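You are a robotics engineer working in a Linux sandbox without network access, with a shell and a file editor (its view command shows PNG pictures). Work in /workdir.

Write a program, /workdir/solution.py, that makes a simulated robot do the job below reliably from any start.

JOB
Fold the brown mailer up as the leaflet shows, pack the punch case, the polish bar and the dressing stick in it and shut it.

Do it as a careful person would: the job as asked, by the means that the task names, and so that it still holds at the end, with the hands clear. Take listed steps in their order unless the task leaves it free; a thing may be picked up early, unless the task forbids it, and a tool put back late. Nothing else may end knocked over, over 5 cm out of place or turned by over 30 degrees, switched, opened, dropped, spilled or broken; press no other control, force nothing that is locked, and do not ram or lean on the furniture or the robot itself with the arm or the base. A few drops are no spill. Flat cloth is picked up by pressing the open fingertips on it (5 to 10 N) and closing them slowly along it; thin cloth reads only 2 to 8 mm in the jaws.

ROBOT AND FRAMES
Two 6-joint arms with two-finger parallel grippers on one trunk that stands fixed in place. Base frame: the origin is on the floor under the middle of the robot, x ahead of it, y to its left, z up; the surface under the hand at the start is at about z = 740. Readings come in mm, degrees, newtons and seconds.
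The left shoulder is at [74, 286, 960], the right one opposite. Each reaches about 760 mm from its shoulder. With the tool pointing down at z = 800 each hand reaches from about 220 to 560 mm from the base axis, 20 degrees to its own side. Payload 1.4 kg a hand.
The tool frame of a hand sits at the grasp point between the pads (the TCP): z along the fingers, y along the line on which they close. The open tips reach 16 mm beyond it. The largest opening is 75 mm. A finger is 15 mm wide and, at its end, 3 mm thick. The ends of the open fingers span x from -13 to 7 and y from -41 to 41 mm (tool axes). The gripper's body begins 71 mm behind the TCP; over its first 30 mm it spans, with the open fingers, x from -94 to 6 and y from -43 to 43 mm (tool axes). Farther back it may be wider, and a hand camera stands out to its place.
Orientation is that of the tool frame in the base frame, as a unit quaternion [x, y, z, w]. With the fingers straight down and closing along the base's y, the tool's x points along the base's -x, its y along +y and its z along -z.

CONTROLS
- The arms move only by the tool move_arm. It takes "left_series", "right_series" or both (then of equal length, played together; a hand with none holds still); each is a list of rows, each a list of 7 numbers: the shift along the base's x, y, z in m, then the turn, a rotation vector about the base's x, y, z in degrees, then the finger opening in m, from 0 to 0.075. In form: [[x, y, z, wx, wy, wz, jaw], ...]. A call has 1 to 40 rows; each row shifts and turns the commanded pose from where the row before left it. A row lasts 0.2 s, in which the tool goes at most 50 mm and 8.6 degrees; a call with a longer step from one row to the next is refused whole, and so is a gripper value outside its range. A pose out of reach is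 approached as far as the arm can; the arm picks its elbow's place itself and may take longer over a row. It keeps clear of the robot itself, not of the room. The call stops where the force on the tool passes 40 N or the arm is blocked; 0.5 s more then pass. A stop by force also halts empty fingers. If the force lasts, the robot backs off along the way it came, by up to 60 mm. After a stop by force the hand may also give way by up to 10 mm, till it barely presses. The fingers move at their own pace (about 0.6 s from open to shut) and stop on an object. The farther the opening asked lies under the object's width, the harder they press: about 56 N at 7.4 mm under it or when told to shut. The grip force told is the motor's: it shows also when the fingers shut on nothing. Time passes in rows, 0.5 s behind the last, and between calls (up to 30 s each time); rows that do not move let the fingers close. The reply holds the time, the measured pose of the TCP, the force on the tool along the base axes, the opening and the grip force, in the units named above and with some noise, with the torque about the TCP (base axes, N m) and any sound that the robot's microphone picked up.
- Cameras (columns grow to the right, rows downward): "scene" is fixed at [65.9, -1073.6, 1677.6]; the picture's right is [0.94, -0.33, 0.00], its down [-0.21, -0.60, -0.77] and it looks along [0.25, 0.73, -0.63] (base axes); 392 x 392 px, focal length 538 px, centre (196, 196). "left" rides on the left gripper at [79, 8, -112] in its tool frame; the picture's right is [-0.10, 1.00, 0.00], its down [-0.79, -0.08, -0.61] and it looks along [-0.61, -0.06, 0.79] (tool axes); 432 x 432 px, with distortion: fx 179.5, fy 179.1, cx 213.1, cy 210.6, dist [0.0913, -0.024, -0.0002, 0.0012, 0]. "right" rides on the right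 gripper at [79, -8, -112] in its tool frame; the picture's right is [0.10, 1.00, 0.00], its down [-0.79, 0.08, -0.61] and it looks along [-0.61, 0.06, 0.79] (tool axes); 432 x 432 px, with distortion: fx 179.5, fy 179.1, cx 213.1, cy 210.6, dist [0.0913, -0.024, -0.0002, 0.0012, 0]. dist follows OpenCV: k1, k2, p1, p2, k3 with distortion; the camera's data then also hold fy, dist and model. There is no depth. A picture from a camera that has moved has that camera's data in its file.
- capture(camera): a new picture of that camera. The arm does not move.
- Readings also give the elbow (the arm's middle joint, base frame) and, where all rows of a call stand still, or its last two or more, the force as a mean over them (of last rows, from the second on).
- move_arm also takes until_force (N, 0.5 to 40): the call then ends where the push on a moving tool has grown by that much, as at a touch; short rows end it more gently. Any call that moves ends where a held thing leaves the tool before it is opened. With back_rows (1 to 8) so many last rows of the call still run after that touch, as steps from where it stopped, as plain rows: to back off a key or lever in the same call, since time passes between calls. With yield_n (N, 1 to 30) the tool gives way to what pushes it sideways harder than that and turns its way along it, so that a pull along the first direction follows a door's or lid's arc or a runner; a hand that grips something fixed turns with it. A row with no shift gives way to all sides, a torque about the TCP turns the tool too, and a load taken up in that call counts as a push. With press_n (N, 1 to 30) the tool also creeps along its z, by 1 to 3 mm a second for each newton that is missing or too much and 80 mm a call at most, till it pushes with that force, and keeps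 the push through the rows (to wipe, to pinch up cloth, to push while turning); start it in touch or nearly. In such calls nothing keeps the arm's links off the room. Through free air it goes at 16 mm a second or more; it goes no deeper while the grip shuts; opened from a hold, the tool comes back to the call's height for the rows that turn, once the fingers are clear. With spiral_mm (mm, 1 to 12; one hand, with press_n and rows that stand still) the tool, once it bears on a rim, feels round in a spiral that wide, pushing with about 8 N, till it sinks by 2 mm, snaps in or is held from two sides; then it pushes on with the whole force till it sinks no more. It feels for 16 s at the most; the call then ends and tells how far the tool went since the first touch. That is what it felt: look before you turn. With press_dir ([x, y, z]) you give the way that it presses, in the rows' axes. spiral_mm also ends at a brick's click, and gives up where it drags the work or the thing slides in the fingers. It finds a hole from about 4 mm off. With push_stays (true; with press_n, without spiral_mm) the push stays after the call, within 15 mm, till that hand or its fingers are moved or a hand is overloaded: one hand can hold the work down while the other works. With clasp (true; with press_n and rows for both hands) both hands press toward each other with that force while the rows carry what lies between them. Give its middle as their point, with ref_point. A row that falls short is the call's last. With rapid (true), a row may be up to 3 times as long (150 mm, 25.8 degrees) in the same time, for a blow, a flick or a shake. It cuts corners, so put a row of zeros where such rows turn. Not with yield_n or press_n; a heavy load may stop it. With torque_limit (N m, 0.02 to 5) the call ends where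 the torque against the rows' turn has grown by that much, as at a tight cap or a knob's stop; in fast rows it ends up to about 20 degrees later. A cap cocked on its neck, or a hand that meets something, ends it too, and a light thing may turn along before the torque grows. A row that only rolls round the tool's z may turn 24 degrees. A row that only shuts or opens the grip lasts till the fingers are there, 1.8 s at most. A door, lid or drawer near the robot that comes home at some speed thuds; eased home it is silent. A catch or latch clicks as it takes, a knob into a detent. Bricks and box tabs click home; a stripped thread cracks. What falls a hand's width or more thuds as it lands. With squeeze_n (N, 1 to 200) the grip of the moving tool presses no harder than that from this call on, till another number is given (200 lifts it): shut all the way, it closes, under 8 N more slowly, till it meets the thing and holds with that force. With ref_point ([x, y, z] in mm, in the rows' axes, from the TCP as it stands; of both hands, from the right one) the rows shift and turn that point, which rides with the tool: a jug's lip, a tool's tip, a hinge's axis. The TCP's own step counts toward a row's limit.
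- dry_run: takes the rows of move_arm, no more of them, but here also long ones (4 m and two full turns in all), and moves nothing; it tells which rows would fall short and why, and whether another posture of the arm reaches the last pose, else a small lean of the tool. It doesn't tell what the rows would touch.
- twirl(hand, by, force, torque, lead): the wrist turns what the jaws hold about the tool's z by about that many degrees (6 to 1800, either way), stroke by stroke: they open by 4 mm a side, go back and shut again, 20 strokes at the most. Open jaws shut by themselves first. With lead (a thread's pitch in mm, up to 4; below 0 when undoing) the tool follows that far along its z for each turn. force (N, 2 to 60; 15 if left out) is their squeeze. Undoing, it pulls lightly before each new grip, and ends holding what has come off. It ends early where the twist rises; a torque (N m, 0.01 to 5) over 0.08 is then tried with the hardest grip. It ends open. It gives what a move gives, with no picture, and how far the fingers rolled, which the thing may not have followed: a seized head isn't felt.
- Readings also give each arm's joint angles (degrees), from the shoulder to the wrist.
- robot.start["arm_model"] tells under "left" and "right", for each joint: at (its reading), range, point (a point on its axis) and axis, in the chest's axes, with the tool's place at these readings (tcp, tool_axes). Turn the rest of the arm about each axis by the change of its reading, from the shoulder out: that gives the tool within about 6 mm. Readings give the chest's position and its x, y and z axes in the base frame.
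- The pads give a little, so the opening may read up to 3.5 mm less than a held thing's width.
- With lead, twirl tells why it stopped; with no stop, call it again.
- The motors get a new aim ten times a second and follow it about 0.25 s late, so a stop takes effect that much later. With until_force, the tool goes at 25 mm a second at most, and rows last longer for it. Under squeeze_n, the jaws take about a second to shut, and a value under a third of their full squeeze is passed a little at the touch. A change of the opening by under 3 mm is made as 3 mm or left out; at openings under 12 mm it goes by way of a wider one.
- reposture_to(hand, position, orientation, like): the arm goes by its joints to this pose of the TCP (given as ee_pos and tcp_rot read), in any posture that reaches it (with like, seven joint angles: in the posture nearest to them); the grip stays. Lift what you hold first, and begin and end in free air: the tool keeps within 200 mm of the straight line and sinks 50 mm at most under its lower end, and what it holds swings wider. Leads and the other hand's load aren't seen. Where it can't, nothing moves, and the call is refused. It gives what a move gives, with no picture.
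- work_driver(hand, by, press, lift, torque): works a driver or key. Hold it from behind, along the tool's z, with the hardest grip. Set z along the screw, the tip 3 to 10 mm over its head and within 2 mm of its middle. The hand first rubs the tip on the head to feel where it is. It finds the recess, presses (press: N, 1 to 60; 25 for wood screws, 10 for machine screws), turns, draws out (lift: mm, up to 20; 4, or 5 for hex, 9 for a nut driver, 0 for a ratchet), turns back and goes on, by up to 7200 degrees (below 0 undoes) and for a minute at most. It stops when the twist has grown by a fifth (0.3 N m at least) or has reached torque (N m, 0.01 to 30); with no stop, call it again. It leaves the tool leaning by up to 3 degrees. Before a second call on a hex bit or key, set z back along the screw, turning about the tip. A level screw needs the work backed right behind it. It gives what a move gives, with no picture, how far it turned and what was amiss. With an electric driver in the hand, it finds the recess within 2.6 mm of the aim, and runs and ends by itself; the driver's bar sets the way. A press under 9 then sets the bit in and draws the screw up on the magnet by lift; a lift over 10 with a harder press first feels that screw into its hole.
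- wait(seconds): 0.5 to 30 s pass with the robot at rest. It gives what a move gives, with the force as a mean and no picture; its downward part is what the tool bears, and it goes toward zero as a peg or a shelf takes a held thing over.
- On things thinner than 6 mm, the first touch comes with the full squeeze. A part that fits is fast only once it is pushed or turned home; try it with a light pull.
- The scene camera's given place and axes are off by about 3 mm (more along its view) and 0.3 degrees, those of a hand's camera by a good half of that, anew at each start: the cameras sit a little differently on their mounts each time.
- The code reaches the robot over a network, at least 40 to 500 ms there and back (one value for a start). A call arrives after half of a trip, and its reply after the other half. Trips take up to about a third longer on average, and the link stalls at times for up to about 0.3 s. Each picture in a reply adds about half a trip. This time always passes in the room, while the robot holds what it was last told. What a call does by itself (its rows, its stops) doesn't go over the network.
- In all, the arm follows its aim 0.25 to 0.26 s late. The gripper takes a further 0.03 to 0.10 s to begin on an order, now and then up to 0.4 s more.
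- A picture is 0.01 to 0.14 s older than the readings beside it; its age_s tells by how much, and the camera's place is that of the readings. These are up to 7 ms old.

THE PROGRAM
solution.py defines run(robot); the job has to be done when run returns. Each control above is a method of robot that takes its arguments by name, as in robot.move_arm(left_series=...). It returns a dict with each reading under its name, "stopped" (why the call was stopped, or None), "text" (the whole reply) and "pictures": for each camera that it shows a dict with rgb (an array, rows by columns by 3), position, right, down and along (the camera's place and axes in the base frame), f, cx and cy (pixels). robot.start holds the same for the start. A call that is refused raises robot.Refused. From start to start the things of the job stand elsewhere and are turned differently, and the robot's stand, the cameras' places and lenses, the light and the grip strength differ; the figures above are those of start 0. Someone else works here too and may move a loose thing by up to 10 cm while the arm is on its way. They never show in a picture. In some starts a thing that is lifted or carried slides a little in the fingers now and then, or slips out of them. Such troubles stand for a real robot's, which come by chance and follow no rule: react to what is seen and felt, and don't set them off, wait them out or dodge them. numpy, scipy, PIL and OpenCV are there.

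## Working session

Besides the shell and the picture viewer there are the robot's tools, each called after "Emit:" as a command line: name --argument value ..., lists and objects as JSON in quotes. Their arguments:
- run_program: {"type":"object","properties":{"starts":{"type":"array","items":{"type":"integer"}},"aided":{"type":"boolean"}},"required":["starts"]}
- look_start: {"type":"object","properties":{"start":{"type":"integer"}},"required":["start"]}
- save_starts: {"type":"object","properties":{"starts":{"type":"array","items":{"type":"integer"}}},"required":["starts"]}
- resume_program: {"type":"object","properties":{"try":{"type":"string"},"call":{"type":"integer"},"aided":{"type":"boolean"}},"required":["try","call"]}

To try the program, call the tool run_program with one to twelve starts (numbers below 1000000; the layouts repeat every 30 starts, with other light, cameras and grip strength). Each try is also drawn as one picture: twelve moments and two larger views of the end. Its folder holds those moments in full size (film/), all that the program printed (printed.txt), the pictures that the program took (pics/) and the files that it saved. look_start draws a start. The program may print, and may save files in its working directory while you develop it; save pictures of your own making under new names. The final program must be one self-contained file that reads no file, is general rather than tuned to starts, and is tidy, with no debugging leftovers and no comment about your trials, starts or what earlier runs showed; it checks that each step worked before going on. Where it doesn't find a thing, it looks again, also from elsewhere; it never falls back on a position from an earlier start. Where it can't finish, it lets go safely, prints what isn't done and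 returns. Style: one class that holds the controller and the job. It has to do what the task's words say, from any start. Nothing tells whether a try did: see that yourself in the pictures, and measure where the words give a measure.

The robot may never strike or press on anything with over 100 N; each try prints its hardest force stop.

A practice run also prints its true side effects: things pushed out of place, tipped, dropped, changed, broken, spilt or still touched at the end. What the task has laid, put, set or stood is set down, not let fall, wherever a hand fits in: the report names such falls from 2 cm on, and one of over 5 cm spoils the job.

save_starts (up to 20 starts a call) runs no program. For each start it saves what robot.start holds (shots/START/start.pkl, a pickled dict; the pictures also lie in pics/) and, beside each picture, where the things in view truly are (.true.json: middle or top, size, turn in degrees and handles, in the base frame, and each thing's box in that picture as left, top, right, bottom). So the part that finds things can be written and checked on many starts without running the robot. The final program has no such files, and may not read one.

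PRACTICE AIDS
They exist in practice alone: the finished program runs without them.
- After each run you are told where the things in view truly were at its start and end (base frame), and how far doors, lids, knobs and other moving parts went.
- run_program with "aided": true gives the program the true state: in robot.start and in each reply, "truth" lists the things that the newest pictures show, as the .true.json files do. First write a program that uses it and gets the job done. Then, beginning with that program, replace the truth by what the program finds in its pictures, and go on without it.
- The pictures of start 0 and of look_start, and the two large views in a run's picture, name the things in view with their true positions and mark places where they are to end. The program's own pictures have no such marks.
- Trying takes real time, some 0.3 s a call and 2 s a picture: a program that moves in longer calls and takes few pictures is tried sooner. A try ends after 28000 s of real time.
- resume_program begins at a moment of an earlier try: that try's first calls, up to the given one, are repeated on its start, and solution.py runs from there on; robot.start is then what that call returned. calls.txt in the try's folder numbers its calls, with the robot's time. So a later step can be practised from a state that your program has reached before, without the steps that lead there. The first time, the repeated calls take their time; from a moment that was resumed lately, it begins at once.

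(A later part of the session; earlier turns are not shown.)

```bash
cd /workdir && cat dev/base2.py && cat dev/geo.py
```

```text
import numpy as np, json, cv2, pickle, builtins
from scipy.spatial.transform import Rotation as Rot
np.set_printoptions(precision=1,suppress=True,linewidth=200)
_LOG=None
def print(*a):
    global _LOG
    _LOG=_LOG or open('log.txt','w'); builtins.print(*a,file=_LOG,flush=True)
DOWN=np.diag([-1.,1.,-1.])
SIDE={'left':1,'right':-1}
def rx(a): return Rot.from_euler('x',a,degrees=True).as_matrix()
def ry(a): return Rot.from_euler('y',a,degrees=True).as_matrix()
def rz(a): return Rot.from_euler('z',a,degrees=True).as_matrix()
def rv(v): return Rot.from_rotvec(v,degrees=True).as_matrix()
def vr(R): return Rot.from_matrix(R).as_rotvec(degrees=True)
LO=np.array([-148,-88,2,-88,2,-118.]); HI=np.array([173,118,175,88,178,118.])
def ik(h,p,R):
    s=SIDE[h]
    W=np.asarray(p,float)-44*R[:,0]-166.3*R[:,2]-[60,300*s,960]
    psi=np.degrees(np.arctan2(W[1],W[0]))
    phi,al,ga=Rot.from_matrix(rz(-psi)@R@DOWN).as_euler('YXZ',degrees=True)
    r=np.hypot(W[0],W[1])-20+74*np.sin(np.radians(phi)); z=W[2]+74*np.cos(np.radians(phi))
    d=np.hypot(r,z); L1,L2=264,252.24
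    c=(d*d-L1*L1-L2*L2)/(2*L1*L2)
    if c>1: return None
    e=np.arccos(c)
    q2=np.degrees(np.arctan2(r,z)-np.arctan2(L2*np.sin(e),L1+L2*c))
    q3=np.degrees(e)+13.76
    return np.array([-s*psi,q2,q3,phi+180-q2-q3,90+s*al,s*ga])
def chain(h,q):
    s=SIDE[h]; A=rz(-s*q[0]); o=np.array([60,300*s,960.]); sh=o+A@[20,0,0]; y=A[:,1]
    el=sh+A@ry(q[1])@[0,0,264]; w1=el+A@ry(q[1]+q[2]-13.76)@[0,0,252.24]
    B=A@ry(q[1]+q[2]+q[3]-180); W=w1+B@[0,0,-74]; C=B@rx(s*(q[4]-90)); R=C@rz(s*q[5])@DOWN
    return np.array([o,sh,el,w1,W,W]),np.array([[0,0,-s],y,y,y,s*B[:,0],s*C[:,2]]),W+44*R[:,0]+166.3*R[:,2],R
def fk(h,q): return chain(h,q)[2:]
def margin(h,p,R):
    q=ik(h,p,R)
    if q is None: return -99
    return min((q-LO).min(),(HI-q).min(),q[2]-20)
CAL27={'left':[0.12,0.45,-0.06,-1.42,-0.36,-1.41,-6.51,1.85,1.66,0.16,-0.35,-0.01],'right':[0.16,0.67,0.3,0.52,1.2,0.41,1.46,0.77,-1.01,-0.04,-0.65,0.01]}
BAND=np.array([.17,.42,.42,.3,.32,.32])
KP=np.array([80,80,80,10,10,10.])
class Dev:
    """poses are (TCP, R) in the mailer frame"""
    def __init__(s,robot,cal=CAL27,c=(372.1,45),yaw=0.7):
        s.r=robot; s.last=robot.start; s.cal={h:np.array(cal[h]) for h in SIDE}
        s.c=np.array([*c,740.]); s.M=rz(yaw); s.A={};s.free=False;s.qc={};s.want={};s.trim={};s.z={};s.w={}
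        for h in SIDE: s.reset(h)
        s.jaw={h:s.last[h+'_gripper_width'] for h in SIDE}
    def reset(s,h): s.qc[h]=s.q(h); s.want[h]=s.pose(h); s.trim[h]=np.zeros(6); s.z[h]=np.zeros(6); s.w[h]=np.zeros(6)
    def q(s,h): return ik(h,s.last[h+'_ee_pos'],Rot.from_quat(s.last[h+'_tcp_rot']).as_matrix())
    def pose(s,h):
        e=s.cal[h]; p,R=fk(h,s.q(h)+e[:6]); o=np.array([60,300*SIDE[h],960.]); B=rv(e[9:12])
        return s.M.T@(o+B@(p-o)+e[6:9]-s.c),s.M.T@B@R
    def joints(s,h,p,R):
        e=s.cal[h]; o=np.array([60,300*SIDE[h],960.]); B=rv(e[9:12])
        q=ik(h,o+B.T@(s.c+s.M@p-e[6:9]-o),B.T@s.M@R)
        if q is None: raise RuntimeError(f'out of reach {h} {p}')
        return q-e[:6]
    def steps(s,h,path,v,w,n=None):
        p0,R0=s.want[h]; out=[]; j=s.jaw[h]; w0=s.w[h]
        for wp in path:
            p,R=wp[:2]; p=p0 if p is None else np.array(p,float); R=R0 if R is None else R; j0=j
            if len(wp)>2 and wp[2] is not None: j=wp[2]
            d=p-p0; r=vr(R@R0.T)
            w1=wp[3] if len(wp)>3 else w0
            k=n or int(max(1,np.ceil(np.linalg.norm(d)/v+np.linalg.norm(r)/w*0),np.ceil(np.linalg.norm(r)/w+np.linalg.norm((w1-w0)[:3])/5)))
            out+=[(p0+d*t/k,rv(r*t/k)@R0,j,w0+(w1-w0)*t/k) for t in range(1,k+1)]
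            p0,R0,w0=p,R,w1
        return out
    def rows(s,h,steps):
        out=[]; q0=s.joints(h,*s.want[h]); p0,R0=fk(h,s.qc[h])
        for p,R,j,w in steps:
            q=s.joints(h,p,R); s.z[h]=np.clip(s.z[h]+(q-q0)/0.1,-1,1); q0=q
            pts,ax,tcp,_=chain(h,q); tau=np.cross(ax,(tcp-pts)/1000)@s.M@w[:3]+ax@s.M@w[3:]
            s.qc[h]=q+BAND*s.z[h]+s.trim[h]+np.degrees(tau/KP); p1,R1=fk(h,s.qc[h])
            out.append(np.array([*((p1-p0)/1000),*vr(R1@R0.T),min(j,75)/1000])); p0,R0=p1,R1
        s.want[h]=(p,R); s.jaw[h]=j; s.w[h]=w
        return out
    def go(s,left=None,right=None,v=35,w=7,n=None,hold=0,quiet=False,**kw):
        st={h:s.steps(h,pa if isinstance(pa,list) else [pa],v,w,n) for h,pa in (('left',left),('right',right)) if pa is not None}
        N=max(map(len,st.values()))+hold
        for h in st: st[h]+=[st[h][-1]]*(N-len(st[h]))
        rows={h:s.rows(h,st[h]) for h in st}; out={h:[] for h in st}
        if MOCK: s.r.plan(s,st)
        for i in range(N):
            k=int(max(max(np.linalg.norm(r[i][:3])/0.048,np.linalg.norm(r[i][3:6])/8.4) for r in rows.values()))+1
            for h in st: out[h]+=[[*(rows[h][i][:6]/k),rows[h][i][6]]]*k
        for i in range(0,len(out[h]),40):
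            s.last=s.r.move_arm(**{h+'_series':out[h][i:i+40] for h in st},**kw)
            extra=[l for l in s.last['text'].split('\n') if not l.startswith(('stops so far','left_','right_','chest','time','left joints','right joints'))]
            if s.last['stopped'] or any('out of reach' in l for l in extra):
                for h in SIDE:
                    if h in st or f'({h} hand)' in s.last['text']: s.reset(h)
                break
        if not quiet:
            for h in st: s.show(h)
        s.delta(s.last)
        if s.last['stopped'] and 'left the tool' not in s.last['text']: print(extra); raise RuntimeError('stopped')
        if any(extra) or s.last['stopped']: print('   !!',[e[:120] for e in extra])
        if 'out of reach' in s.last['text']:
            s.bad=getattr(s,'bad',0)+1
            if s.bad>2: raise RuntimeError('out of reach')
        return s.last
    def travel(s,**goal):
        paths={}
        for h,g in goal.items():
            paths[h]=[]; a=s.want[h]
            for b in g if isinstance(g,list) else [g]:
                q0,q1=(ik(h,s.c+s.M@x[0],s.M@x[1]) for x in (a,b)); a=b
                n=int(max(abs(q1-q0).max()/7,np.linalg.norm(fk(h,q0)[0]-fk(h,q1)[0])/35))+1
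                for t in range(1,n+1):
                    p,R=fk(h,q0+(q1-q0)*t/n); paths[h].append((s.M.T@(p-s.c),s.M.T@R,b[2],np.zeros(6)))
        s.free=True; s.go(**paths,n=1,quiet=True); s.free=False
    def settle(s,*hs,tol=0.8,quiet=True):
        for it in range(4):
            bad=[h for h in hs if np.linalg.norm(s.pose(h)[0]-s.want[h][0])>tol]
            if not bad: break
            for h in bad:
                e=s.joints(h,*s.want[h])-s.q(h); z=np.where(abs(e)>0.06,np.sign(e),s.z[h])
                s.trim[h]+=np.where(z==s.z[h],e,0); s.z[h]=z
            s.go(**{h:(None,None) for h in bad},hold=1,quiet=quiet is not False)
        if quiet:
            for h in hs: s.show(h,f'settled {it}')
    def show(s,h,tag=''):
        p,R=s.pose(h); c,C=s.want[h]
        print(f"t{s.last['time']} {h[0]} tip{p+16*R[:,2]} err{p-c} {vr(R@C.T)} F{s.last[h+'_force']} jaw {s.last[h+'_gripper_width']} {tag}")
    def snap(s,cam): return s.r.capture(camera=cam)
    def delta(s,r,tag=None):
        T={t['name'].replace('brown mailer ',''):t for t in r.get('truth',[])}; m=T.get('brown mailer'); old=s.__dict__.setdefault('seen',{})
        new={''.join(w[0] for w in n.split()):t['now'] for n,t in sorted(T.items()) if 'now' in t}
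        ch={k:v for k,v in new.items() if abs(v-old.get(k,0))>1.5}; old.update(ch)
        if m and np.abs(np.r_[m['centre'],m['yaw']*2,m['tilt']*2]-old.get('m',0)).max()>2.5: old['m']=np.r_[m['centre'],m['yaw']*2,m['tilt']*2]; ch['m']=[int(v) for v in (*m['centre'],m['yaw']+90,m['tilt'])]
        if m and m['tilt']>25: raise RuntimeError('tipped')
        if ch or tag: print(f"   > {s.last['time']:.0f}",tag or '',' '.join(f'{k}={v}' for k,v in ch.items()))
        return T
    def angles(s,cam='scene',tag=''): return s.delta(s.r.capture(camera=cam) if cam else s.last,str(tag))
def at(p,R=np.eye(3),jaw=None,f=(0,0,16),push=(),M=(0,0,0)):
    R=R@DOWN; w=np.r_[0,0,0,M].astype(float)
    for F,pt in push: w+=np.r_[F,np.cross(R@pt/1000,F)]
    return (np.array(p,float)-R@f,R,jaw,w)
def track(d,T):
    m=T.get('brown mailer')
    if m is None: return
    c=np.array(m['centre'][:2]+[740.]); M=rz(m['yaw']+90)
    for h in SIDE:
        p,R=d.want[h]; d.want[h]=(M.T@(d.M@p+d.c-c),M.T@d.M@R)
    d.c,d.M=c,M
MOCK=False
def _mir(pts): return pts+[(x,-y) for x,y in pts[::-1]]
PANELS={'base':(None,None,None,_mir([(-59,98),(59,98)])),
 'fw':('base',(-59,0),(0,1),_mir([(-121.5,0.01),(-124.4,7.1),(-131.5,10),(-131.5,95),(-59,95)])),
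 'bw':('base',(59,0),(0,-1),_mir([(59,95),(131.7,95)])),
 'lid':('bw',(131.7,0),(0,-1),_mir([(131.7,87.3),(246.7,87.3)])),
 'tuck':('lid',(246.7,0),(0,-1),_mir([(246.7,85),(290,83),(305,78),(311,70),(313,60)]))}
_ear=[(130,95),(127.5,125),(113.5,150.3),(65,150.3),(61.5,146.5),(61.5,95)]
_wing=[(133.5,87.3),(135.5,100),(140,110),(147,120),(157,131),(170,143),(181,152),(216,152),(238,87.3)]
for _n,_s in (('l',1),('r',-1)):
    _f=lambda pts,k=1:[(k*x,_s*y) for x,y in pts]
    PANELS[_n+'fe']=('fw',(0,_s*95),(_s,0),_f(_ear,-1)); PANELS[_n+'be']=('bw',(0,_s*95),(_s,0),_f(_ear))
    PANELS[_n+'wing']=('lid',(0,_s*87.3),(_s,0),_f(_wing))
    PANELS[_n+'ow']=('base',(0,_s*98),(_s,0),_f([(-59.7,98),(-59.7,171.3),(59.7,171.3),(59.7,98)]))
    PANELS[_n+'wt']=(_n+'ow',(0,_s*171.3),(_s,0),_f([(-57,171.3),(-57,178.2),(57,178.2),(57,171.3)]))
    PANELS[_n+'iw']=(_n+'wt',(0,_s*178.2),(_s,0),_f([(-56,178.2),(-54.3,249.3),(-41,249.3),(-41,253),(-21,253),(-21,249.3),(21,249.3),(21,253),(41,253),(41,249.3),(54.3,249.3),(56,178.2)]))
def frame(n,A):
    """(R,t): flat blank coordinates -> mailer frame"""
    par,pt,ax,_=PANELS[n]
    if par is None: return np.eye(3),np.zeros(3)
    R0,t0=frame(par,A); o=np.array([*pt,1.5]); R=rv(np.array([*ax,0.])*A.get(n,0))
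    return R0@R,R0@(o-R@o)+t0
def spot(n,A,p): R,t=frame(n,A); return R@np.array([*p,1.5][:3],float)+t
def face(n,A,p,az,flip=1,j=None,F=(0,0,0),M=(0,0,0),at_=None,tilt=0):
    """face grip: tip at flat point p, hand lying toward azimuth az (flat), tilt lifts it off the panel's plane"""
    R,t=frame(n,A); Q=rz(az)@ry(-tilt); z=-Q[:,0]; y=flip*Q[:,2]; T=R@np.c_[np.cross(y,z),y,z]; tip=spot(n,A,p); tcp=tip-T@[-1,0,16]
    F=np.array(F,float); pt=tip if at_ is None else at_
    return (tcp,T,j,np.r_[F,np.array(M)+np.cross((pt-tcp)/1000,F)])
```

```bash
cd /workdir && cat dev/ops.py dev/ops2.py
```

```text
MOCK=False
def drag(d,h,x,y,yaw,spot=(0,0)):
    s=SIDE[h]
    if MOCK: return track(d,{'brown mailer':{'centre':[x,y,741],'yaw':yaw-90}})
    for it in range(3):
        Mn=d.M.T@rz(yaw); cn=d.M.T@(np.array([x,y,740.])-d.c)
        if np.linalg.norm(cn)<4 and abs(vr(Mn)[2])<1.5: break
        R=rz(-s*30); p=np.array([*spot,0.]); f=(0,0,16)
        d.go(**{h:at(p+[0,0,30],R,75,f)},quiet=True); d.go(**{h:at(p+[0,0,2],R,75,f)},v=10,quiet=True)
        e=cn/(np.linalg.norm(cn)+1); push=[(np.array([0,0,-8])+e*4.5,f)]
        d.go(**{h:[at(p+[0,0,2],R,75,f,[([0,0,-8],f)]),at(p+[0,0,2],R,75,f,push),at(cn+Mn@p+[0,0,2],Mn@R,75,f,push,(0,0,0.2*np.tanh(vr(Mn)[2]/2)))]},v=10,w=3)
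        d.go(**{h:[at(cn+Mn@p+[0,0,2],Mn@R,75,f),at(cn+Mn@p+[0,0,30],Mn@R,75,f)]},v=10,w=3,quiet=True)
        track(d,d.angles(h,'drag'))
def pinch(d,h,H,az,L,top,tilt=0,roll=90,g=3,look=(),flat=True,keep=False,sq=10,fa=16):
    """hinge point H; the panel points along rz(az)@(-x)"""
    A=rz(az); sy=-np.sign(roll); jaw=min(75,L-g+6.5); fx=7 if tilt*roll>0 else -9 if tilt*roll<0 else -1
    F=(fx,sy*jaw/2,16); B=rx(tilt)@rz(roll); H=np.array([*H,0.])+A@[-g,0,0]
    P=lambda z,a,j=None,far=0,near=0:at(H+[0,0,z],A@ry(a)@B,j,F,[([0,0,-far],(fx,sy*(jaw/2+1),16)),([0,0,-near],(fx,-sy*(jaw/2+1),16))])
    go=lambda p,**k:d.go(**{h:p},**k)
    go(P(30,-2.6,jaw),quiet=True); go(P(8,-2.6),v=15,quiet=True); d.settle(h,quiet=None)
    go([P(0,-2.6),P(0,-2.6,far=fa,near=1)],v=4,hold=1,quiet=True)
    go([P(0,b,max(0,jaw-25),far=fa) for b in np.linspace(-2.6,1,15)[1:]]+[P(0,b,far=fa,near=-1) for b in (2,4,7)],n=1,squeeze_n=sq); a0=7
    for a in (*look,top):
        go([P(0,b,far=fa-2,near=-2) for b in np.linspace(a0,a,int((a-a0)/5)+2)[1:]]); d.angles(h,a); a0=a
    if keep: return P
    go(P(3,top,75),hold=2,quiet=True,squeeze_n=200); track(d,d.angles(h,'free'))
    return P
def hold(d,h,x,y,N=14,lean=35):
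    s=SIDE[h]; R=rx(-s*lean)@rz(-s*60); f=(7,0,16)
    d.go(**{h:at([x,y,110],R,0,f)},quiet=True); d.go(**{h:at([x,y,10],R,0,f)},v=20,quiet=True)
    d.go(**{h:[at([x,y,2],R,0,f),at([x,y,2],R,0,f,[([0,0,-N],f)])]},v=4,hold=1,quiet=True)
    return lambda:d.go(**{h:[at([x,y,2],R,0,f),at([x,y,110],R,0,f)]},quiet=True)
def wingpose(s,th,psi,w,beta,l=62,r=42,j=None,F=0,off=0):
    """grip on the lid wing: back wall th, lid direction psi, wing angle w"""
    Hl=np.array([59,0,1.5])+ry(-th)@[72.7,0,0]; A=ry(-psi); Wg=A@rx(s*w)
    p=Hl+A@[l,s*87.3,0]+Wg@[0,s*r,off]
    R=Wg@rz(-s*beta)@rx(-s*90)
    n=ry(-th)@[0,0,1]; Mb=0.0052*(0.4*th+8); Ml=0.0048*(0.4*abs(th-psi)+8)*np.clip((th-psi)/13,-1,1); Fv=F*n*(Mb+Ml)/0.0727
    return at(p,R,j,(-1,0,16),[(Fv,(-1,0,16))],M=np.cross((Hl-p)/1000,Fv)+F*np.array([0,Ml,0]))
def side_wall(d,h,crease=True,fin=200,seq2=([(30,25,44),(55,28,46),(75,30,48)],[(90,35,51),(95,48,54)],[(95,60,56),(95,72,58)],[(92,84,58),(90,90,58)]),lb=10):
    s=SIDE[h]
    if crease:
        d.go(**{h:at([0,s*215,120],np.eye(3),75)},quiet=True)
        P=pinch(d,h,(0,s*178.2),-s*90,71.1,35,5*s,roll=90*s)
        d.go(**{h:[P(15,25),P(50,0)]},quiet=True)
    un=lambda a:np.array([0,s*np.cos(np.radians(a)),np.sin(np.radians(a))])
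    def pt(a,b,c,r=50): return np.array([0,s*98,1.5])+73.3*un(a)+6.9*un(a+b)+r*un(a+b+c)-1.5*un(a+b+c+90)
    def B(p,t,j,F=(0,0,0)): f=(0,-s*j/2,16); return at(p,ry(-lb)@rx(-s*t),j,f,[(np.array(F),f)])
    M=0.1; go=lambda p,**k:d.go(**{h:p},**k)
    go([B([0,s*270,60],50,0),B([0,s*262,8],50,0)],quiet=True); go(B([0,s*238,5],50,0),v=8,quiet=True)
    seq=[(3,2,18),(15,5,20),(30,7,22),(45,8,22),(65,8,22),(80,8,22)]
    go([B(pt(*q,r=r)-4*un(sum(q)+90),50,0,un(sum(q)+90)*M/0.12) for q,r in zip(seq,np.linspace(55,44,6))],v=12,quiet=True); d.angles(h,'up')
    def pin(b,c,r,a=88,zA=35):
        p=pt(a,b,c,r); dw=abs(p[1]-s*101); dz=np.clip(p[2]-zA,0,np.sqrt(max(75**2-dw**2,0)))
        return B(p,np.degrees(np.arctan2(dz,dw)),np.hypot(dz,dw),un(a+b+c+90)*M/0.05*[1,0,1]+un(a+b+c)*2*[1,0,1])
    go(B(pt(80,8,22,44)-2*un(200),50,75,un(200)*1.2),hold=2,quiet=True)
    for part in seq2:
        r=go([pin(*q) for q in part],n=3,squeeze_n=fin); d.angles(h,part[-1])
    r=go((None,None,0),hold=3); d.angles(h,'sq')
def park(s): return at([-40,s*290,190],rx(-s*10))
HAND={1:'left',-1:'right'}
def back_off(d,h,dist,j=None):
    p,R=d.want[h]; return (p-dist*R[:,2],R,j,np.zeros(6))
def holder(d,s,x,y,N=14,R=None):
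    h=HAND[s]; R=rx(-s*35)@rz(-s*70) if R is None else R; f=(7,0,16); up=lambda z:at([x,y,z],R,0,f)
    d.travel(**{h:up(115)}); d.go(**{h:up(10)},v=20,quiet=True)
    d.go(**{h:[up(2),at([x,y,2],R,0,f,[([0,0,-N],f)])]},v=4,hold=1,quiet=True)
    return lambda:d.go(**{h:[up(2),up(115)]},quiet=True)
def back_wall(d,top=152):
    th=58
    d.travel(right=[at([-20,-117,140],rz(0),75),at([90,-117,90],rz(90),75)],left=park(1))
    P=pinch(d,'right',(59,-117),180,69.5,th+1,0,roll=-90,g=-1,keep=True); d.A['bw']=th
    M=lambda t:0.0052*(0.4*t+8)
    def W(t,j=None,out=0,m=0): return face('lbe',{'bw':t,'lbe':np.interp(t,[58,80,105,135],[5,0,0,-9])},(112+0.44*out,131+0.9*out),63,-1,j,M=(0,-m,0))
    d.travel(left=W(th,36,out=32)); d.go(left=W(th),v=20); d.go(left=W(th,0),hold=3,squeeze_n=200); d.angles('left','grip')
    d.go(right=P(3,th,75),left=W(th,m=M(th)),hold=2,quiet=True); d.go(right=[P(25,th-5),at([20,-215,130],rx(25)@rz(90),0)],quiet=True); d.angles('left','away')
    a=th
    for b in (90,115,135):
        d.A['bw']=b; d.go(left=[W(t,m=M(t)) for t in np.linspace(a,b,6)[1:]]); d.angles('left',b); a=b
    back_press(d,top,W)
def back_press(d,top,W):
    def Q(t,off=0,F=0,r=62):
        u=ry(-t)@[1,0,0]; n=ry(-t)@[0,0,1]; f=(-1,3,16)
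        return at(np.array([59,-45,1.5])+r*u-(1.5+off)*n,rx(15)@rz(90),0,f,[(F*np.array([-0.1,0,-1]),f)])
    d.travel(right=[at([110,-215,130],rx(20)@rz(90),0),at([70,-45,110],rx(15)@rz(90),0)]); d.go(right=Q(135,12),v=15,quiet=True); track(d,d.angles('left','near')); d.go(right=[Q(135),Q(135,F=7)],v=4,left=W(135),hold=1); d.angles('left','press')
    d.go(left=W(135,36),hold=2); d.go(left=W(135,out=32)); d.angles('left','off'); d.go(left=(d.want['left'][0]+[0,0,70],None),quiet=True)
    for b in (142,148,top):
        d.go(right=Q(b,F=np.interp(b,[135,142,152],[7,12,17])),n=3,hold=1); d.angles('left',b)
    d.go(right=[Q(t,F=np.interp(t,[83,152],[0,7])) for t in np.linspace(top,125,5)]); d.angles('left','back')
    d.go(right=at([135,-45,90],rx(15)@rz(90),0),v=45); track(d,d.angles('left','free')); d.A['bw']=85
    d.travel(right=[at([120,-230,130],rx(20)@rz(90),0),park(-1)],left=park(1)); track(d,d.angles('scene'))
def drag3(d,x,y,yaw,Y=205,N=6,X=0,hy=-45):
    goal=np.array([x,y,740.]); f=(0,0,16)
    def G(s,z,u=0,N=0,Ff=0):
        cn=d.M.T@(goal-d.c); a=vr(d.M.T@rz(yaw))[2]; p0=np.array([X,s*Y,0.]); p=u*cn+rz(u*a)@p0; e=cn+rz(a)@p0-p0
        return at(p+[0,0,z],d.M.T@rx(-s*8)@rz(s*hy),0,f,[(np.array([0,0,-N])+Ff*e/(np.linalg.norm(e)+2),f)])
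    for it in range(3):
        cn=d.M.T@(goal-d.c); a=vr(d.M.T@rz(yaw))[2]
        if np.linalg.norm(cn)<8 and abs(a)<2.5: break
        both=lambda fn,**k:d.go(**{HAND[s]:fn(s) for s in (1,-1)},quiet=True,**k)
        if it==0: d.travel(**{HAND[s]:G(s,110) for s in (1,-1)})
        both(lambda s:G(s,14)); both(lambda s:[G(s,2),G(s,2,N=N)],n=3)
        n=int((np.linalg.norm(cn)+abs(a)*3.6)/10)+2
        both(lambda s:[G(s,2,u,N,0.55*N) for u in np.linspace(0,1,n)]+[G(s,2,1,N,0.55*N)]*2+[G(s,2,1,N/2,0.27*N),G(s,2,1),G(s,14,1),G(s,30,1)],n=1)
        track(d,{'brown mailer':{'centre':[x,y,741],'yaw':yaw-90}} if MOCK else d.angles('scene','drag'))
    d.go(**{h:(d.want[h][0]+[0,0,90],None) for h in SIDE},quiet=True)
def front_wall(d,top=152,y=-68):
    d.travel(right=at([-97,y,110],rz(-90),75),left=at([20,110,130],rx(-25),0))
    P=pinch(d,'right',(-59,y),0,72.5,30,0,roll=-90)
    d.go(right=[P(12,b) for b in (20,5)],quiet=True)
    def H(t,r,off=0,Fr=0,Ft=0,dep=9,j=75,Fz=0):
        u=ry(t)@[-1,0,0]; n=ry(t)@[0,0,1]; f=(-1,-j/2,16-dep)
        return at(np.array([-59,y,1.5])+r*u+(off-1.5)*n,rz(-90),j,f,[(Ft*n-Fr*u+[0,0,-Fz],f)])
    M=lambda t:0.0052*(0.4*t+8)
    d.go(right=H(11,80),v=10,quiet=True); free=holder(d,1,28,-5,20,rx(-38))
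    d.settle('right'); d.go(right=H(11,72.5,Fr=4),v=4,hold=1); d.angles('left','hook')
    a=11
    for b in (30,60,85):
        d.A['fw']=b; d.go(right=[H(t,72.5,Fr=np.interp(t,[40,80],[4,0]),Ft=M(t)/0.0725,dep=np.interp(t,[60,85],[9,14]),j=np.interp(t,[60,85],[75,28])) for t in np.linspace(a,b,6)[1:]]); a=b
    for b in (110,135):
        d.A['fw']=b; d.go(right=[H(t,59,Ft=M(t)/0.059,dep=0,j=28) for t in np.linspace(a,b,5)[1:]]); a=b
    d.go(right=H(137,59,Ft=1,Fz=7,dep=0,j=28),n=3); free(); track(d,d.angles('left','free'))
    for b,F in ((145,11),(top,16)):
        d.go(right=H(b,59,Ft=1,Fz=F,dep=0,j=28),n=3,hold=1)
    d.go(right=[H(t,59,Fz=np.interp(t,[83,152],[0,7]),dep=0,j=28) for t in np.linspace(top,125,5)])
    d.go(right=[H(t,59,dep=0,j=28) for t in (110,95,85)],v=30,quiet=True)
    d.go(right=H(85,130,dep=0,j=28),quiet=True); d.A.update(fw=83,lfe=-10,rfe=-10); track(d,d.angles('left','done'))
```

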